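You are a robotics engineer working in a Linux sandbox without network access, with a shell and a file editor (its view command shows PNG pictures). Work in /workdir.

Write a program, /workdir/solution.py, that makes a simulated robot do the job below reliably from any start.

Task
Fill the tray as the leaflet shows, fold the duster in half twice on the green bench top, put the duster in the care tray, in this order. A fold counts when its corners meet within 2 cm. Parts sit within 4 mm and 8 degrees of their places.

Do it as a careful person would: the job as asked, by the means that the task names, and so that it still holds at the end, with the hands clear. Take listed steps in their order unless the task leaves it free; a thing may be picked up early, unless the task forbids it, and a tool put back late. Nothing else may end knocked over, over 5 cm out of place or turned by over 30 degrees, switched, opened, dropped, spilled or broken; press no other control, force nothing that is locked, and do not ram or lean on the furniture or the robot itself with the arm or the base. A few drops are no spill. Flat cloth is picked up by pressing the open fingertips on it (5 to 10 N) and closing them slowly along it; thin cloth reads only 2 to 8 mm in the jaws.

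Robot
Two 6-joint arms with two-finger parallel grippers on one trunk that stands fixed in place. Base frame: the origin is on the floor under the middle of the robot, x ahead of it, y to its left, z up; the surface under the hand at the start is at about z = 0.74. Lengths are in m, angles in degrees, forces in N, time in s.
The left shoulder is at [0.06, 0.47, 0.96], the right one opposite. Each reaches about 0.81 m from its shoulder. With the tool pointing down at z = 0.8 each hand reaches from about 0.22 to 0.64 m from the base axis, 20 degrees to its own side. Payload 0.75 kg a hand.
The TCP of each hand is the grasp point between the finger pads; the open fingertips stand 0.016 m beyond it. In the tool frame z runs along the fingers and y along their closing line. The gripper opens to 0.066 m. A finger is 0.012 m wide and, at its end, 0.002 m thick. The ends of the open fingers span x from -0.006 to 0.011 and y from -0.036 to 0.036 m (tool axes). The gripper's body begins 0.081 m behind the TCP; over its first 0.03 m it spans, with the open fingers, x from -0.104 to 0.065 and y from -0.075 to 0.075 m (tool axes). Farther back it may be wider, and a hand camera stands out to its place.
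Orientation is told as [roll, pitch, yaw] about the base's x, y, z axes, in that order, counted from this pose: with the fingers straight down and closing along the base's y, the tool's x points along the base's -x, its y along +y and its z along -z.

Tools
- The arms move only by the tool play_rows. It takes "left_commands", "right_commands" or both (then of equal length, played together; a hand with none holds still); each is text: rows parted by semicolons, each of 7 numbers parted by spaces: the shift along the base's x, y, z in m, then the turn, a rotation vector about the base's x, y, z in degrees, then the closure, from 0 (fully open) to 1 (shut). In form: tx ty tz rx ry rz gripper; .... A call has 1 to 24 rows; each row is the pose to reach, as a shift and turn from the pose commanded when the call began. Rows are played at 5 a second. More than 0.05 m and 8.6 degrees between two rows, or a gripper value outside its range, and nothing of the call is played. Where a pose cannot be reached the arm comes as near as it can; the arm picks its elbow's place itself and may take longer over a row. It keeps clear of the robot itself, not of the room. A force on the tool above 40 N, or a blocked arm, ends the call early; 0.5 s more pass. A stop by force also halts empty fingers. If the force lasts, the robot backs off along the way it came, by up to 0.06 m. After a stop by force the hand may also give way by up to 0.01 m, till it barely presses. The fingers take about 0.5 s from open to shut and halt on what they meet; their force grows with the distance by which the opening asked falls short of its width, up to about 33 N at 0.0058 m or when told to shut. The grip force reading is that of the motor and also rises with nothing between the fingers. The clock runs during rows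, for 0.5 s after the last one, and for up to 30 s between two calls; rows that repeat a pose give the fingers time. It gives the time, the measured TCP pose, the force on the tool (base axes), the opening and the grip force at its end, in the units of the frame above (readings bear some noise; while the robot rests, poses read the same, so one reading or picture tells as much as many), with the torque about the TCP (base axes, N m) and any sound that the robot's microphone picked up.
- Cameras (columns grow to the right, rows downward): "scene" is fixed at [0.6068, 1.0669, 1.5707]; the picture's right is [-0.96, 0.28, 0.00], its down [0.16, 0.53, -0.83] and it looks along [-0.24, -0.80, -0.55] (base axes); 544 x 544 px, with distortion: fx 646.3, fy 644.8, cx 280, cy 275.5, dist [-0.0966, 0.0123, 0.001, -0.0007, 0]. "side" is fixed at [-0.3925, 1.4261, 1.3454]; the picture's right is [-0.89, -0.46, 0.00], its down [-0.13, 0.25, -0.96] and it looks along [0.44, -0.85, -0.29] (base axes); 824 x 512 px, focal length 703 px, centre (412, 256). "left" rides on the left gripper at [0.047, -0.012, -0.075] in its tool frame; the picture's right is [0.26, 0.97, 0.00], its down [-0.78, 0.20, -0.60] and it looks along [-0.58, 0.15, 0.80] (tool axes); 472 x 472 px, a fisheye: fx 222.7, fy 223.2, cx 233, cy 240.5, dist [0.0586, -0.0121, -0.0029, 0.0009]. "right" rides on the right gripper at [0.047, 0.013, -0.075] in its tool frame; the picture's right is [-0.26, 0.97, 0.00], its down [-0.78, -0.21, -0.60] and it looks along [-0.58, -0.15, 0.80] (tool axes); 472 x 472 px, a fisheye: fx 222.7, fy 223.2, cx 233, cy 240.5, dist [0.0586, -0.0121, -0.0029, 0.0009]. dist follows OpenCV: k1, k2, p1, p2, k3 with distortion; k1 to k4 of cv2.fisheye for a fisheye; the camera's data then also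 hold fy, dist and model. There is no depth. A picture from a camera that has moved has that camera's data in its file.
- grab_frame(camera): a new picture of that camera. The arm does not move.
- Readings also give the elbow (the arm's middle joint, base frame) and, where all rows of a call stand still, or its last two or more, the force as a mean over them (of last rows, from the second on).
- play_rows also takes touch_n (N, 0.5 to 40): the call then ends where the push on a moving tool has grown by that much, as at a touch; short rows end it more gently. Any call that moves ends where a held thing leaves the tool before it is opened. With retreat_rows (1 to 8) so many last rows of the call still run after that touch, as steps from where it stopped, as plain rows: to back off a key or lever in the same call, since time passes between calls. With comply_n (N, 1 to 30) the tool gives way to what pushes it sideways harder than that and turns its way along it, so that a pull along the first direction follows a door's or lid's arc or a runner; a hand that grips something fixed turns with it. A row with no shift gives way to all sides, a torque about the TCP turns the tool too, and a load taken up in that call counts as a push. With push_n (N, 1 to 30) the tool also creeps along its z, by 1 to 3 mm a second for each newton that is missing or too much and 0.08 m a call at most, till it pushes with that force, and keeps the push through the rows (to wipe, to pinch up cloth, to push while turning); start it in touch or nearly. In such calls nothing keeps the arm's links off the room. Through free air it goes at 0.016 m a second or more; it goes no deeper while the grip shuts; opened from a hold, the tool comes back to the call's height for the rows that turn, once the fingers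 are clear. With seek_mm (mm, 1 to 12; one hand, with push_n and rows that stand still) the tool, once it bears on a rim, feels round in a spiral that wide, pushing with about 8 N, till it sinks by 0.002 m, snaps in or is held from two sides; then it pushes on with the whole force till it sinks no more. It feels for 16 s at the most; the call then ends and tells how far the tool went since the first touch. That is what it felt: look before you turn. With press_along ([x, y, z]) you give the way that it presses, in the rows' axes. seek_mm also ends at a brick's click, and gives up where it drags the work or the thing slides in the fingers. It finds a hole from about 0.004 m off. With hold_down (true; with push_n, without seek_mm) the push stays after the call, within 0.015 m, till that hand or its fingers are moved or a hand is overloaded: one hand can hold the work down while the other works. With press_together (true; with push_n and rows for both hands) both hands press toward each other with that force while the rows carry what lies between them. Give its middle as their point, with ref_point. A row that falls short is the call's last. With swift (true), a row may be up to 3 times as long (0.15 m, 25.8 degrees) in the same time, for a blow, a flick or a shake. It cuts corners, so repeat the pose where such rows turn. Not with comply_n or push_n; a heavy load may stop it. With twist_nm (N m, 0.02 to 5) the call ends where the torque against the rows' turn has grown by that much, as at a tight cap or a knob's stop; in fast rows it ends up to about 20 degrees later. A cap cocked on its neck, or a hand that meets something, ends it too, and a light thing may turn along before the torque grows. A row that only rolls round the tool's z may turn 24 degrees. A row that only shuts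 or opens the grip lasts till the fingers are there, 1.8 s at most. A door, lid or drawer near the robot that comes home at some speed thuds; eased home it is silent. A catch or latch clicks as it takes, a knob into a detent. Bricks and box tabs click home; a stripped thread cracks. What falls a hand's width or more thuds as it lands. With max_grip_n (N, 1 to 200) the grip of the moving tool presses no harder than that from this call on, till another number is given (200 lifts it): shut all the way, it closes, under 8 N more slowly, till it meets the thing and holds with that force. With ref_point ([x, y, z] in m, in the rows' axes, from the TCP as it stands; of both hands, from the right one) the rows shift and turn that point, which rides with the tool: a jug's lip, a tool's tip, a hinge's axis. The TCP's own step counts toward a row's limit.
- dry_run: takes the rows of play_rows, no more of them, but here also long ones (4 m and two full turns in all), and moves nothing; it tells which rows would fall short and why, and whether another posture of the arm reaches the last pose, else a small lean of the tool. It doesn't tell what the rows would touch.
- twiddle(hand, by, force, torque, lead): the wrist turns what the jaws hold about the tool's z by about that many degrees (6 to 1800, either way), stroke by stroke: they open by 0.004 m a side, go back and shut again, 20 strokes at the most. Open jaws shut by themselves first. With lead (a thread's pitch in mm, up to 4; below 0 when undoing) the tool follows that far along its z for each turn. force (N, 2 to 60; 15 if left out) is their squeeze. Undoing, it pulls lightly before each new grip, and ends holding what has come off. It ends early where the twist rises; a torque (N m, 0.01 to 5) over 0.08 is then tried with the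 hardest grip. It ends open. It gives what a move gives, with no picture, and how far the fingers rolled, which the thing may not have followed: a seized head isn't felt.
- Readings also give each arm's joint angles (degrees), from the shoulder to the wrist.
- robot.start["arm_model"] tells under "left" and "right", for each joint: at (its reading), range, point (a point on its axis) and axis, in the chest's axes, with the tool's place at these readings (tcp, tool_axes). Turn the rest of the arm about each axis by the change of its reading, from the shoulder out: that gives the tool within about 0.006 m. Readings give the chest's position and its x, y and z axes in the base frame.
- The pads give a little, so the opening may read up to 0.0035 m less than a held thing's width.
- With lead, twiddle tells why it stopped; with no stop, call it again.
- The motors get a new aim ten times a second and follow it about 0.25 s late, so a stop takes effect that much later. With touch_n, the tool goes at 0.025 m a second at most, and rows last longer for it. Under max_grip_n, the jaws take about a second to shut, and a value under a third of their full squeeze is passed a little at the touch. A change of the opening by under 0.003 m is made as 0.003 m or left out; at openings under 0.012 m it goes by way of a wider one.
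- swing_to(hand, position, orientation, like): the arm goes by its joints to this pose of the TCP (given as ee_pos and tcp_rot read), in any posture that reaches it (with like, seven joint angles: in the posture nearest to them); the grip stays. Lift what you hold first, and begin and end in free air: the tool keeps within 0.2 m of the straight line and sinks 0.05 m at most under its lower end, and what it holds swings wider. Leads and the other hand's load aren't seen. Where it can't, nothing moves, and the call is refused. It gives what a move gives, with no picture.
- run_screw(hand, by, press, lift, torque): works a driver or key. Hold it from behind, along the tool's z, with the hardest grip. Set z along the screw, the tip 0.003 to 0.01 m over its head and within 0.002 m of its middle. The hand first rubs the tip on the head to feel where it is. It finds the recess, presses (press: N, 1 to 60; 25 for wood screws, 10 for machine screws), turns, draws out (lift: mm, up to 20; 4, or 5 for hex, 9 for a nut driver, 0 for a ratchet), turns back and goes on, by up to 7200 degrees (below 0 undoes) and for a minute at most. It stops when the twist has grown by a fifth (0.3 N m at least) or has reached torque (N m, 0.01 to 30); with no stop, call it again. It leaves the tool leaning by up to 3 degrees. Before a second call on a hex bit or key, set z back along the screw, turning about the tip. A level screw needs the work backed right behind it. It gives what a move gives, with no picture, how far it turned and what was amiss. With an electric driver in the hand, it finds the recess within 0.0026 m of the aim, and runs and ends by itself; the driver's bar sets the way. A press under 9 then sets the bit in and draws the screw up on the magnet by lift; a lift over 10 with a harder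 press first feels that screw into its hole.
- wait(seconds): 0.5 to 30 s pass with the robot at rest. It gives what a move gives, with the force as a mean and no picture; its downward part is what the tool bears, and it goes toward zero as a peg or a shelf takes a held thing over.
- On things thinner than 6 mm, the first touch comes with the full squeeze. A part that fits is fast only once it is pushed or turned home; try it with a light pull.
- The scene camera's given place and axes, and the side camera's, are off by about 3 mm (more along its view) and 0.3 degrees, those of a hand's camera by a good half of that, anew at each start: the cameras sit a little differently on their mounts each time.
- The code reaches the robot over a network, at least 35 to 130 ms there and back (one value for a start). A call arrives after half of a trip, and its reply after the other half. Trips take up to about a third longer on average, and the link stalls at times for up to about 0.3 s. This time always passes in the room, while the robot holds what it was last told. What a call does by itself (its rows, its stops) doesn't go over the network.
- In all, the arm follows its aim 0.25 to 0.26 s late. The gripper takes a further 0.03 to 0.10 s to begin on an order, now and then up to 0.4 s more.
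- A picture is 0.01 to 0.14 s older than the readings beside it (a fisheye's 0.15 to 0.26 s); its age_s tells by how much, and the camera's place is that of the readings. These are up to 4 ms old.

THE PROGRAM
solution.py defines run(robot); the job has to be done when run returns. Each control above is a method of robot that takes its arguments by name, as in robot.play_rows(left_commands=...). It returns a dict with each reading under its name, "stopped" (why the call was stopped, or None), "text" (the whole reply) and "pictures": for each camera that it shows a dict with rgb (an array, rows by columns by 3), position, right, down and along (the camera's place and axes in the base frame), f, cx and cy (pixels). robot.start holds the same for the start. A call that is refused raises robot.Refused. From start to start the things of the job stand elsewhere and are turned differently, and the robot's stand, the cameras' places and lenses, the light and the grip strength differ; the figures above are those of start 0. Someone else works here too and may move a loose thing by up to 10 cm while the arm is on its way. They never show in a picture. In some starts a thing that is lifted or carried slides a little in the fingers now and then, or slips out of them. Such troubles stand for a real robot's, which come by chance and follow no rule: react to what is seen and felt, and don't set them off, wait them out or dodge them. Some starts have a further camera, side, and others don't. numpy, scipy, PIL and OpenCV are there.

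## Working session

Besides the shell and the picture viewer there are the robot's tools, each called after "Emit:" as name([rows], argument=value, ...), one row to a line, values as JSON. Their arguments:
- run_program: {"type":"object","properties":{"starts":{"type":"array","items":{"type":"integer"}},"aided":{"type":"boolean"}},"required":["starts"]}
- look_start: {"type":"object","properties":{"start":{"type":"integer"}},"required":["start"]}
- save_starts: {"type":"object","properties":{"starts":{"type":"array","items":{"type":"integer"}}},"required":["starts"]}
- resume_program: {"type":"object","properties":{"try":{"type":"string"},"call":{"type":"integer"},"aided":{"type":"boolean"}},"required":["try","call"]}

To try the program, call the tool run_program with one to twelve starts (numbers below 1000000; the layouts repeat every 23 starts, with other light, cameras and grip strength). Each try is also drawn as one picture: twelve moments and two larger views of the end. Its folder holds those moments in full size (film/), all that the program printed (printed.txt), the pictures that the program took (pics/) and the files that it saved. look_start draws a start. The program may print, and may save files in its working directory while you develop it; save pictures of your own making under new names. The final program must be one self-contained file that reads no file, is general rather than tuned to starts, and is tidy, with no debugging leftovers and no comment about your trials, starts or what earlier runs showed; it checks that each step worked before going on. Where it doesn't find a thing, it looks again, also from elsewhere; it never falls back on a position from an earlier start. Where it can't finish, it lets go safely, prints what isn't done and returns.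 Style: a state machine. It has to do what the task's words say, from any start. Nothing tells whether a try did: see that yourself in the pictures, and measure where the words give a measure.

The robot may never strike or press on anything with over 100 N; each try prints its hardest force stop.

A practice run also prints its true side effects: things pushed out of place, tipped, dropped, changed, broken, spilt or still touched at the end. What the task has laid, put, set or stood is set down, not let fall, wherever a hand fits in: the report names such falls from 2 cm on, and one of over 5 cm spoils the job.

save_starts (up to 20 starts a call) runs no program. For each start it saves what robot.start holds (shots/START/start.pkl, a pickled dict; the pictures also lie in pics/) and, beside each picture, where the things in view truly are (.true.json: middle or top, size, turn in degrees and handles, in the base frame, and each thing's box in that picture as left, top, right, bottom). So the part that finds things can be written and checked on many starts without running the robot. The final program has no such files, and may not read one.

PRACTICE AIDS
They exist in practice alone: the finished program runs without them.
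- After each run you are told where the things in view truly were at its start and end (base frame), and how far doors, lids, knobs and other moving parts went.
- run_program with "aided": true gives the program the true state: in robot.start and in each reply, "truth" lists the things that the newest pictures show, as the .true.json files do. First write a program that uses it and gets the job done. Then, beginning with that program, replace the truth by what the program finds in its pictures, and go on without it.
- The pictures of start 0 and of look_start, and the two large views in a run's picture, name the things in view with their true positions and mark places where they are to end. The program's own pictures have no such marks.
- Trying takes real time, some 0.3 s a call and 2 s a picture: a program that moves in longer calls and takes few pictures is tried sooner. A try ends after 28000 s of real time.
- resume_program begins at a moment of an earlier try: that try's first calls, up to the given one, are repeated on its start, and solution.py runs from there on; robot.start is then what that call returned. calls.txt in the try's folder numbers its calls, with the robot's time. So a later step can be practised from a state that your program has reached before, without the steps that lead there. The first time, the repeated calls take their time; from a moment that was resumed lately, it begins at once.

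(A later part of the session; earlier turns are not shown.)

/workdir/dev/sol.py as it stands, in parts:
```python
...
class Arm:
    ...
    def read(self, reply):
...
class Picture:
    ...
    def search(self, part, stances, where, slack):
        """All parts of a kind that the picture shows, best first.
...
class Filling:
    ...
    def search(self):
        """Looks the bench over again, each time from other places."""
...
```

View /workdir/dev/a.png

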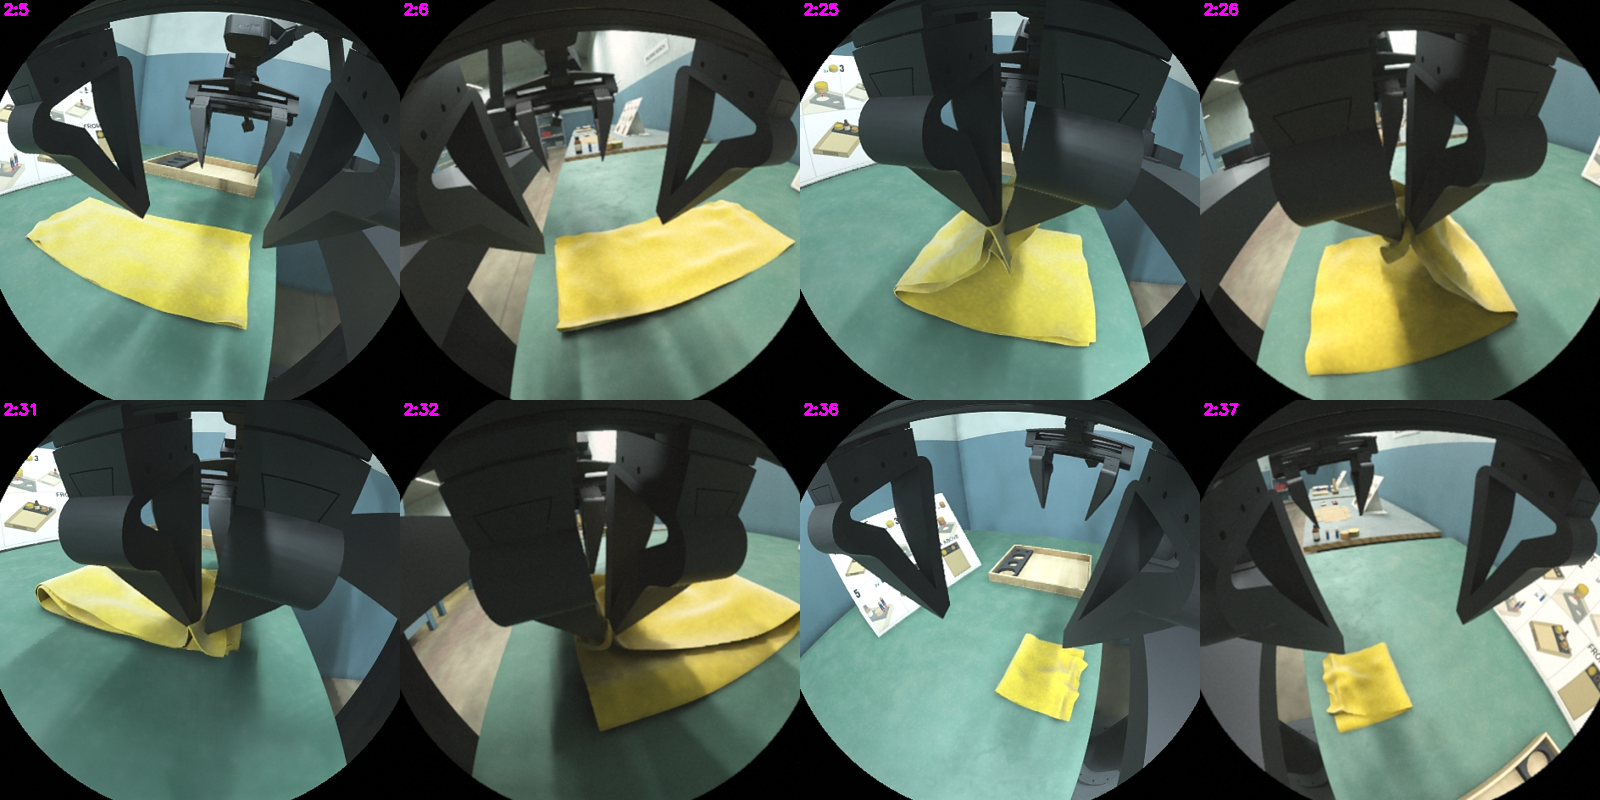

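```bash
cd /workdir && grep -h "stretch span" runs/049_*/log.txt | awk '{print $5"/"$7}' | tr '\n' ' '; echo; grep -c "HANG" runs/049_*/log.txt | tr '\n' ' '; echo; grep -h SETBACK runs/049_*/log.txt | cut -c1-120; cat src/s4_parts.py
```

```text
213/9.3 217/19.4 213/10.1 206/14.2 213/12.1 214/-1.6 213/7.5 217/6.7 238/6.5 204/10.7 205/10.2 209/11.3 195/12.1 213/5.3 218/1.5 217/13.4 213/15.5 267/8.1 238/2.0 215/7.7 215/2.8 199/10.9 206/12.5 199/10.6 271/5.2 128/9.2 213/11.1 185/11.4 194/13.5 181/13.1 206/11.1 201/18.9 217/8.0 195/11.0 213/3.3 208/10.7 268/6.2 218/6.8 217/7.0 213/13.7 217/7.2 190/14.5 172/13.4 221/6.0 219/10.4 216/1.9 217/2.3 267/3.6 106/11.1 196/14.1 200/12.2 270/11.1 119/13.2 225/2.1 219/6.6 205/18.8 214/10.7 271/3.9 
runs/049_start0/log.txt:8 runs/049_start1/log.txt:6 runs/049_start10/log.txt:7 runs/049_start11/log.txt:3 runs/049_start2/log.txt:4 runs/049_start3/log.txt:6 runs/049_start4/log.txt:5 runs/049_start5/log.txt:3 runs/049_start6/log.txt:5 runs/049_start7/log.txt:4 runs/049_start8/log.txt:2 runs/049_start9/log.txt:5 
291 519 SETBACK the duster slipped out of the fingers
124 232 SETBACK the duster slipped out of the fingers
170 319 SETBACK the duster slipped out of the fingers
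190 362 SETBACK the duster slipped out of the fingers
118 224 SETBACK the duster slipped out of the fingers
331 640 SETBACK the duster slipped out of the fingers
97 172 SETBACK the duster slipped out of the fingers
146 260 SETBACK the duster slipped out of the fingers
111 221 SETBACK stopped in row 6 (right hand): the held thing left the tool; the commanded pose is now the measured one
154 310 SETBACK the duster slipped out of the fingers
181 355 SETBACK the duster slipped out of the fingers
185 352 SETBACK left hand out of reach, approached as far as the arm can: row 20 (row 20: the arm would meet the robot's
203 392 SETBACK the duster slipped out of the fingers
227 438 SETBACK the duster slipped out of the fingers
251 484 SETBACK the duster slipped out of the fingers
281 536 SETBACK the duster slipped out of the fingers
296 564 SETBACK stopped in row 10 (right hand): the force on the tool passed its limit at 59 N (the readings are from af
313 588 SETBACK the duster was not found on the bench
330 610 SETBACK the duster was not found on the bench
347 631 SETBACK the duster was not found on the bench
364 652 SETBACK the duster was not found on the bench
69 139 SETBACK the duster slipped out of the fingers
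85 173 SETBACK stopped in row 4 (left hand): the held thing left the tool; the commanded pose is now the measured one
129 262 SETBACK the duster slipped out of the fingers
245 493 SETBACK stopped in row 10 (left hand): the held thing left the tool; the commanded pose is now the measured one


# ---------------------------------------------------------------- the states

class State(Enum):
    SURVEY = auto()
    CHOOSE = auto()
    SEARCH = auto()
    PICK = auto()
    RELAY = auto()
    INSERT = auto()
    CHECK = auto()
    SPREAD = auto()
    DRAG = auto()
    HANG = auto()
    IRON = auto()
    SLIDE = auto()
    FOLD = auto()
    REVIEW = auto()
    STOW = auto()
    CONFIRM = auto()
    DONE = auto()


class Filling:
    """Puts the parts into their pockets. Only the right hand reaches the tray, so the left one hands parts on by the bench."""

    # Where each hand looks from: x, y, height, yaw and lean.
    VIEWS = {"left": [(0.33, 0.42, 0.21, -15, 0), (0.52, 0.44, 0.21, 25, 10), (0.50, 0.24, 0.23, -45, 10),
                      (0.32, 0.25, 0.18, 15, -5), (0.33, 0.08, 0.21, -60, 0), (0.44, 0.03, 0.23, -20, 20)],
             "right": [(0.42, 0.0, 0.23, 25, 15), (0.33, -0.14, 0.19, 55, 0), (0.45, -0.27, 0.25, 0, 0), (0.38, -0.5, 0.25, -25, 0)]}

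    def __init__(self, body, site):
        self.body, self.site = body, site
        self.arm = self.mark = self.grasp = None
        self.direct = False       # whether the planned grasp suits the pocket
        self.searches = self.tries = 0

    @property
    def part(self):
        return TRAY.POCKETS[self.site.filled][0]

    def tour(self, arm, shift=(0, 0), turned=0):
        self.body.park(self.body.other(arm))
        for x, y, height, yaw, lean in self.VIEWS[arm.side]:
            self.body.move({arm: [raised(arm.pose, 0.145), (tool(at(np.add((x, y), shift), height), yaw + turned, lean), FULL_OPEN)]}, rest=1)
            yield

    def survey(self):
        """Finds the things, and with them how the hands truly stand."""
        body, site = self.body, self.site
        for arm in body.arms:
            for _ in self.tour(arm):
                if not arm.camera_shift.any():
                    shift = body.picture(arm).camera_shift()
                    arm.camera_shift = arm.camera_shift if shift is None else shift
                site.look(arm, hunt=arm is body.right and not site.tray and arm.pos[1] < -0.2)
        if not site.tray:
            raise Setback("the tray was not found")
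        for x, height, yaw in ((0.08, 0.15, 30), (-0.03, 0.2, -20)):
            body.travel(body.right, tool(apply(site.tray.frame, [x, 0, height]), yaw, 5))
            site.look(body.right, hunt=True)
        return State.CHOOSE

    def opening(self, part):
        return min(FULL_OPEN, 2 * part.radius + 0.026)

    def grasps(self, arm, pos, leans, but=None):
        """The grasps of the part at pos that are in reach, best first: the room round the fingers, and the pose."""
        obstacles = self.site.obstacles(but)
        obstacles = obstacles[np.linalg.norm(obstacles[:, :2] - pos[:2], axis=1) < 0.2]
        bulk, rated = Fingers(self.opening(self.part)).bulk(), []
        for rank, lean in enumerate(leans):
            for side in range(-75, 76, 15):
                yaw = arm.azimuth(pos) + side
                hand = tool(pos + UP * self.part.grip + 0.003 * along(yaw), yaw, lean)
                if arm.reaches(hand) and arm.reaches(shifted(hand, UP * 0.1)):
                    points = apply(hand, bulk)[:, None]
                    aside = np.linalg.norm(points[..., :2] - obstacles[:, :2], axis=2) - obstacles[:, 2]
                    room = np.maximum(aside, points[..., 2] - BENCH_Z - obstacles[:, 3]).min(initial=0.025)
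                    rated.append((room - 0.00006 * abs(side) - 0.003 * rank, room, hand))
        return [r[1:] for r in sorted(rated, key=lambda r: -r[0])]

    def pocket_lean(self):
        """The least lean with which the right hand reaches the pocket."""
        seat = self.site.tray.frame @ TRAY.seat(self.site.filled)
        hand = lambda lean: seat @ tool(UP * (self.part.grip + 0.05), 0, lean)
        return next((lean for lean in range(0, 35, 5) if self.body.right.reaches(hand(lean))), 35)

    def choose(self):
        """Picks the next part of the leaflet, a hand and a grasp."""
        body, site = self.body, self.site
        if site.filled == len(TRAY.POCKETS):
            return State.SPREAD
        marks = [m for m in site.parts if m.shape is self.part]
        if not marks:
            return State.SEARCH
        self.mark = mark = max(marks, key=lambda m: (min(m.quality, 0.5), -m.pos[1]))
        leans = (15, 25, 35, 45, 0, 55)
        options = [(min(room, 0.012) + bonus, arm, hand, bonus > 0)
                   for arm, choice, bonus in ((body.right, [self.pocket_lean()], 0.005), (body.left, leans, 0), (body.right, leans, -0.002))
                   for room, hand in self.grasps(arm, mark.pos, choice, mark)]
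        for _, self.arm, self.grasp, self.direct in sorted(options, key=lambda o: -o[0])[:25]:
            body.park(body.other(self.arm))
            if body.can_reach(self.arm, self.grasp):
                return State.PICK
        raise Setback(f"the {self.part.name} is out of reach")

    def search(self):
        """Looks the bench over again, each time from other places."""
        self.searches += 1
        sign = (-1) ** self.searches
        for arm in self.body.arms:
            for _ in self.tour(arm, (0.02 * sign, 0.04 * sign), 20 * sign):
                if any(m.shape is self.part for m in self.site.look(arm)[1]):
                    return State.CHOOSE
        raise Setback(f"the {self.part.name} was not found")

    def still_there(self, planned):
        """Looks whether the chosen part stands where the grasp was planned."""
        seen = [m for m in self.site.look(self.arm)[1] if m.shape is self.part and dist(m.pos, planned) < 0.012]
        if seen:
            self.mark = seen[0]
        return bool(seen)

    def pick(self):
        body, site, arm, part = self.body, self.site, self.arm, self.part
        planned, back = self.mark.pos, along(heading(self.grasp[:3, 1]) + 90)
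        body.travel(arm, shifted(self.grasp, UP * (part.height - part.grip + 0.08) + 0.01 * back))
        seen = self.still_there(planned)
        if seen or self.mark in site.parts:
            above = shifted(self.grasp, self.mark.pos - planned + UP * (part.height - part.grip + TIP + 0.012))
            body.go({arm: [(above, self.opening(part))]}, step=0.02, rest=1)
            seen = self.still_there(planned)
        if not seen:
            site.parts = [m for m in site.parts if m is not self.mark]
            body.go({arm: [raised(arm.pose, 0.17)]}, rest=1)
            site.look(arm)
            return State.CHOOSE
        grasp = shifted(self.grasp, self.mark.pos - planned)
        body.come_down(arm, shifted(grasp, UP * (part.height - part.grip + TIP + 0.005)), within=0.002, tries=3)
        if not body.move({arm: [shifted(grasp, UP * 0.008)]}, step=0.005, touch_n=6):
            body.move({arm: [shifted(grasp, UP * 0.001)]}, step=0.004, touch_n=6)
        if dist(arm.pos, grasp[:3, 3]) > 0.007:
            raise Setback(f"the fingers met something at the {part.name}")
        body.grip({arm: 0}, rest=3)
        site.parts.remove(self.mark)
        frame = inverse(arm.pose) @ pose(self.mark.pos, turn(UP * (heading(grasp[:3, 1]) - 90)))
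        frame[1, 3] = 0
        site.load = Load(arm, part, frame)
        if abs(arm.width - 2 * part.radius + 0.001) > 0.005:
            raise Setback(f"the fingers missed the {part.name}")
        self.carry([shifted(site.load.pose, UP * 0.035)], step=0.015)
        site.look(arm)
        return State.INSERT if self.direct else State.RELAY

    def carry(self, frames, **options):
        """Takes the held part through these poses."""
        load = self.site.load
        self.body.go({load.arm: [load.hand_for(frame) for frame in frames]}, rest=1, **options)
        if not load.gripped:
            raise Setback(f"the {load.part.name} slipped out of the fingers")

    def carry_over(self, frames):
        """Carries the part to these poses in turn, just clear of all that stands in the way."""
        load, obstacles = self.site.load, self.site.obstacles()
        frames = [pose(load.pose[:3, 3], turn(UP * heading(load.pose[:3, 0])))] + frames
        aside = np.min([from_line(obstacles[:, :2], a[:2, 3], b[:2, 3]) for a, b in zip(frames, frames[1:])], axis=0) - obstacles[:, 2]
        reach = load.part.radius + 0.025 + 0.6 * np.maximum(obstacles[:, 3] - 0.03, 0)
        level = obstacles[aside < reach, 3].max(initial=0.005) + 0.03
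        self.carry([raised(frame, level) for frame in frames], step=0.03)

    def free_spot(self):
        """A pose for the held part on the bare bench, where both its hand and the right one reach it."""
        site, load, right = self.site, self.site.load, self.body.right
        x, y = site.CELLS.T
        spots = site.CELLS[site.bare & (x > 0.275) & (x < 0.5) & (y > -0.35) & (y < 0.2)]
        taken = np.vstack([site.obstacles()[:, :3], np.c_[site.CELLS, 0 * x][~site.bare & (x < 0.6) & (np.abs(y + 0.07) < 0.36)]])
        room = (np.linalg.norm(spots[:, None] - taken[:, :2], axis=2) - taken[:, 2]).min(axis=1) - load.part.radius
        score = np.minimum(room, 0.06) - 0.05 * np.linalg.norm(spots - load.pose[:2, 3], axis=1)
        lean = self.pocket_lean()
        for i in np.argsort(-score):
            spot = at(spots[i])
            frame = pose(spot, turn(UP * load.arm.azimuth(spot)))
            onward = tool(spot + UP * (load.part.grip + 0.1), right.azimuth(spot), lean)
            if room[i] > 0.01 and right.stretch(onward) < right.LONGEST - 0.012 and load.arm.reaches(load.hand_for(raised(frame, 0.11))):
                return frame
        raise Setback("there is no free spot on the bench")

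    def relay(self):
        """Stands the held part where the right hand can take it on."""
        site, load = self.site, self.site.load
        for _ in range(3):
            spot = self.free_spot()
            self.carry_over([spot])
            site.look(load.arm)
            if from_line(site.obstacles()[:, :2], spot[:2, 3], spot[:2, 3]).min() > load.part.radius + 0.02:
                break
        self.set_down(spot)
        site.look(load.arm)
        return State.CHOOSE

    def set_down(self, spot):
        body, site, load = self.body, self.site, self.site.load
        self.carry([shifted(spot, UP * 0.03), shifted(spot, UP * 0.012)], step=0.015)
        for _ in range(3):
            body.move({load.arm: [load.hand_for(shifted(spot, -UP * 0.008))]}, step=0.004, touch_n=4)
            if load.pose[2, 3] < BENCH_Z + 0.004:
                break
        self.let_go(self.opening(load.part))

    def let_go(self, width):
        body, load = self.body, self.site.load
        body.grip({load.arm: width}, rest=2)
        self.site.load = None
        rise = load.part.height - load.part.grip + TIP + 0.03
        body.shift({load.arm: [UP * h for h in np.linspace(0, rise, 7)[1:]]})
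        body.go({load.arm: [(raised(load.arm.pose, 0.145), FULL_OPEN)]}, rest=1)

    def seat(self):
        """Looks for the tray, from higher up if need be, and gives the pose of the part in its pocket."""
        site = self.site
        site.look(self.body.right)
        if site.tray_seen is not None:
            return site.tray_seen @ TRAY.seat(site.filled)
        for back in (0.08, 0.16):
            self.carry([raised(site.load.pose, 0.12), pose(apply(site.tray.frame, [0.11 - back, 0, 0.18]))])
            site.look(self.body.right, hunt=True)
            if site.tray_seen is not None:
                return None
        raise Setback("the tray is not in sight")

    def insert(self):
        body, site, load = self.body, self.site, self.site.load
        arm = load.arm
        hover = shifted(site.tray.frame @ TRAY.seat(site.filled), UP * 0.05)
        if dist(load.pose[:2, 3], hover[:2, 3]) > 0.02:
            self.carry_over([shifted(hover, -0.09 * site.tray.frame[:3, 0])])
        self.carry([hover], step=0.02)
        for attempt in range(4):
            seat = self.seat()
            if seat is None or dist(seat[:2, 3], load.pose[:2, 3]) > 0.02:
                return State.INSERT
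            if attempt and dist(apply(inverse(seat), load.pose[:3, 3])[:2], 0) < 0.0007 + 0.0002 * attempt:
                break
            body.come_down(arm, load.hand_for(seat @ pose(UP * (TRAY.DEPTH + 0.004))))
        site.tray_touched = True
        rest = lambda: apply(inverse(seat), load.pose[:3, 3])[2]
        body.shift({arm: [-seat[:3, 2] * depth for depth in np.arange(0.004, rest() + 0.009, 0.004)]}, touch_n=5)
        self.tries += 1
        if rest() > 0.0075 and load.gripped and self.tries % 3 == 0:
            body.grip({arm: 0}, rest=3, push_n=8, seek_mm=3)
        if rest() > 0.0075 or not load.gripped:
            body.shift({arm: [UP * 0.015, UP * 0.03, UP * 0.04]})
            raise Setback(f"the {load.part.name} did not go into its pocket")
        self.tries = 0
        self.let_go(min(FULL_OPEN, 2 * load.part.radius + 0.0105))
        return State.CHECK

    def is_seated(self, picture, step):
        seat = self.site.tray_seen @ TRAY.seat(step)
        fit = picture.fit(Sunk(TRAY.POCKETS[step][0]), seat, [0.002, 0.002, 0.004, 3, 3, 0.01], (5, 3, 2), picture.clear)
        miss = inverse(seat) @ fit.frame
        return fit.good(0.5, 15) and dist(miss[:3, 3], 0) < 0.004 and tilt(miss) < 6

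    def check(self):
        """Looks whether the part stands in its pocket."""
        site, arm = self.site, self.body.right
        place = TRAY.POCKETS[site.filled][1]
        site.filled += 1
        for back, aside, yaw in ((0.035, 0, 0), (0.06, -0.03, 25), (0.02, 0.03, -25)):
            self.body.travel(arm, site.tray.frame @ tool([place[0] - back, place[1] + aside, 0.135], yaw, 10), level=0.13)
            picture, _ = site.look(arm, hunt=True)
            if site.tray_seen is not None and self.is_seated(picture, site.filled - 1):
                return State.CHOOSE
        site.filled -= 1
        raise Setback(f"the {self.part.name} does not stand in its pocket")

    def recover(self):
        """After a setback: goes on with a part that is still held, or clears the hands and looks again."""
        body, site, load = self.body, self.site, self.site.load
        if load and load.gripped and abs(load.arm.width - 2 * load.part.radius) < 0.006:
            body.move({load.arm: [load.hand_for(raised(load.pose, 0.055))]}, step=0.02)
            return State.INSERT if self.direct else State.RELAY
        site.load = None
        for arm in body.arms:
            if load and load.gripped:
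                body.grip({arm: FULL_OPEN}, rest=2)
            body.move({arm: [raised(arm.pose, 0.17), (raised(arm.pose, 0.17), FULL_OPEN)]}, step=0.025, rest=1)
        site.look(self.arm or body.left)
        return State.CHOOSE if site.tray else State.SURVEY
```

```bash
cd /workdir && python3 - <<'E'
import glob,re
for f in sorted(glob.glob('runs/049_*/log.txt')):
    L=open(f).read().split('\n'); last=''; prev=''
    for i,l in enumerate(L):
        w=l.split()
        if len(w)==3 and w[2] in('HANG','DRAG','SLIDE','IRON','FOLD'): last=w[2]
        if 'choose_tips way' in l: prev=w[4]
        m=re.search(r'look area (\S+) stray (\S+) fit (\S+) cuts \[(.*?)\]',l)
        if m and float(m[1])>0.86 and last!='IRON':
            t=re.search(r", (\S+), (\S+)\)$",L[i-1])
            print(f.split('/')[1][9:],w[0],last,prev if last=='HANG' else '',m[1],m[2],m[3],[round(float(x)) for x in m[4].split()],t and t.groups())
E
```

```text
0 138 HANG 1 0.96 15 18 [5, 12, 4, 13] ('0.92', '0.778')
0 169 HANG -1 0.91 17 21 [3, 8, 11, 4] ('0.86', '0.776')
0 212 HANG 1 0.93 13 18 [5, 3, 7, 2] ('0.88', '0.776')
1 236 HANG -1 0.97 12 20 [7, 10, 16, 1] ('0.91', '0.76')
1 279 HANG -1 0.98 12 15 [12, 8, 16, 1] ('0.93', '0.759')
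1 338 HANG -1 0.91 16 38 [12, 8, 14, 2] ('0.86', '0.757')
10 298 HANG 1 0.97 14 7 [10, 10, 4, 8] ('0.91', '0.756')
10 330 HANG 1 1.01 6 7 [9, 4, 4, 7] ('0.96', '0.753')
2 134 HANG -1 0.93 16 35 [3, 6, 5, 16] ('0.88', '0.759')
2 156 HANG 1 0.90 27 21 [10, 7, 26, 8] ('0.86', '0.762')
2 194 HANG 1 1.01 5 9 [3, 6, 6, 7] ('0.95', '0.75')
3 274 HANG 1 0.87 17 39 [24, 9, 10, 7] ('0.84', '0.762')
3 303 HANG -1 0.87 19 50 [16, 19, 7, 3] ('0.83', '0.759')
3 336 HANG 1 0.88 22 38 [5, 12, 2, 14] ('0.85', '0.762')
4 252 HANG -1 0.94 17 14 [2, 14, 1, 3] ('0.89', '0.765')
4 294 HANG 1 1.00 9 8 [12, 2, 5, 3] ('0.95', '0.754')
6 138 HANG 1 0.87 41 29 [5, 2, 10, 55] ('0.83', '0.755')
7 179 HANG 1 0.92 7 37 [10, 5, 1, 5] ('0.88', '0.77')
7 234 HANG -1 0.98 11 12 [6, 5, 7, 1] ('0.93', '0.759')
8 164 HANG -1 0.97 9 12 [1, 3, 7, 11] ('0.93', '0.752')
9 229 HANG -1 0.90 12 60 [7, 4, 14, 16] ('0.85', '0.773')
9 279 HANG 1 1.00 9 13 [4, 6, 13, 10] ('0.94', '0.754')
```

```bash
cd /workdir && cat dev/replay.py | head -40; cat dev/t23.py; cat dev/sm.py; cat dev/use.sh dev/build.sh; grep -n "class BenchEdge" -A16 src/s1b_shapes.py
```

```text
"""feeds a recorded run's pictures to a Site, with the load / filled state the run had"""
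from data import *
import copy
class Stop(Exception): pass
class Replay:
    class Refused(Exception): pass
    def __init__(s,run): s.start,s.L=calls(run); s.n=0
    def __getattr__(s,name):
        def f(**kw):
            if s.n>=len(s.L) or s.L[s.n][0]!=name: raise Stop
            s.n+=1; return s.L[s.n-1][2]
        return f
def looks(run):
    """(picture, info) for each look of a replay"""
    r=Replay(run); job=Job(r); out=[]; site=job.site; f=site.look
    def look(arm,**k):
        p,seen=f(arm,**k); p.i=r.n; p.run=run; p.truth=r.L[r.n-1][2].get('truth'); p.maps={}
        p.load=site.load and site.load.arm is arm and (site.load.part.name,site.load.frame.copy()); p.filled=site.filled
        p.tray=site.tray and site.tray.frame.copy(); p.tray_seen=site.tray_seen; p.parts=[(m.shape.name,m.frame.copy()) for m in site.parts]; p.seen=[(m.shape.name,m.frame.copy()) for m in seen]
        q=copy.copy(p); q.arm=copy.copy(arm); q.rgb=np.uint8(q.rgb); q.tones=None; out.append(q)
        return p,seen
    site.look=look
    try: job.run()
    except Stop: pass
    return out
def wake(q):
    p=copy.copy(q); p.arm=copy.copy(q.arm); p.rgb=np.float32(q.rgb); p.tones=p.colour_tones(); p.maps={}; p.open=p.clear.copy(); return p
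BY={p.name:p for p in PARTS}
if __name__=='__main__':
    import sys
    for run in sys.argv[1:]:
        o=looks(run); pickle.dump(o,open(f'/tmp/{run}.pkl','wb')); print(run,len(o))
"""t23.py cols run:all.. -> top maps with the following pinch spots"""
from tops import *
cols=int(sys.argv[1]); ims=[]
for a in sys.argv[2:]:
    run,idx=a.split(':'); R=Run(run.replace('s','_start')); looks=R.looks()
    for n in (looks[:int(idx[3:] or 99)] if idx.startswith('all') else eval('['+idx+']')):
        P=R.group(n); o=Outline(P)
        if not o.found: continue
        im,px=top(P,o.middle,0.22,0.44*cols/1600)
        for t in o.tips():
            if t.odds>0.05: cv2.putText(im,'%d'%(t.odds*100),px(t.pos),0,0.4,(255,255,255),1)
        c=[p.corners for p in P if p.corners is not None]
        for i,q in enumerate(c[0] if c else []): cv2.circle(im,px(q),3,[(0,0,255),(255,0,0)][i%2],-1)
        tag=''
        for l in R.log:
            w=l.split()
            if int(w[0])==n and w[2]=='choose_tips':
                tag=w[3]+(w[4] if w[3]=='way' else '')
                for m in re.findall(r'\[([^\]]*)\]',l): cv2.drawMarker(im,px(np.array(m.split(),float)/1e3),(0,0,0),cv2.MARKER_CROSS,8,2)
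            elif int(w[0])==n and w[2] in('SLIDE','FOLD','STOW','IRON'): tag=w[2]
        cv2.putText(im,f'{R.name[9:]}:{n} {tag}',(3,14),0,0.5,(255,0,255),2); ims.append(im)
wr(mont(ims,cols))
"""sm.py run: one compact line a start"""
import sys,glob,re
for d in sorted(glob.glob('/workdir/runs/%s_*'%sys.argv[1]),key=lambda d:int(d.split('start')[1])):
    out=[]
    for l in open(d+'/log.txt'):
        w=l.split()
        if len(w)<3: continue
        if w[2]=='look': out.append('[%s %s s%s f%s%s]'%(w[0],w[4][1:] if w[4][0]=='0' else w[4],w[6],w[8],(' '+l.split('GAPS')[1].strip()) if prev in('REVIEW',) else ''))
        elif w[2]=='SETBACK': out.append('!'+' '.join(w[3:9]))
        elif w[2]=='choose_tips' and w[3]=='way': out.append('w'+w[4])
        elif w[2]=='confirm': out.append(' '.join(w[3:]))
        elif w[2].isupper() and len(w)==3:
            prev=w[2]
            if w[2] not in('SPREAD','REVIEW','SURVEY'): out.append(w[2])
    print(d.split('_')[1],' '.join(out))
#!/bin/sh
printf "import sys\nsys.path.insert(0,'/workdir/dev')\nfrom $1 import run\n" > /workdir/solution.py
#!/bin/sh
cd /workdir/src; cat $(LC_ALL=C ls s*.py) > /workdir/dev/sol.py
166:class BenchEdge:
167-    """The bench top's edge toward the robot; it runs along y."""
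168-
169-    name = "bench"
170-
171-    def edges(self, eye):
172-        return Edges([straight([0, -0.6, 0], [0, 0.5, 0], [-1, 0, 0], COLOUR["bench"], ANY, 110)])
173-
174-
175-class Fingers:
176-    """The fingers at an opening, in the tool's frame."""
177-
178-    WEDGE = np.array([[-2, 0, 16.4], [9, 0, 16.4], [7.6, 4, 16.8], [36, 0, -59], [-10, 1, -59], [23.3, 35, -59], [-10, 35, -59]]) / 1000
179-    KNUCKLE = np.array([[x, y, z] for x, z in ((-0.02, -0.05), (0.019, -0.036), (0.032, -0.05), (0.034, -0.068), (-0.02, -0.08))
180-                        for y in (0.003, 0.038)])
181-
182-    def __init__(self, width):
```

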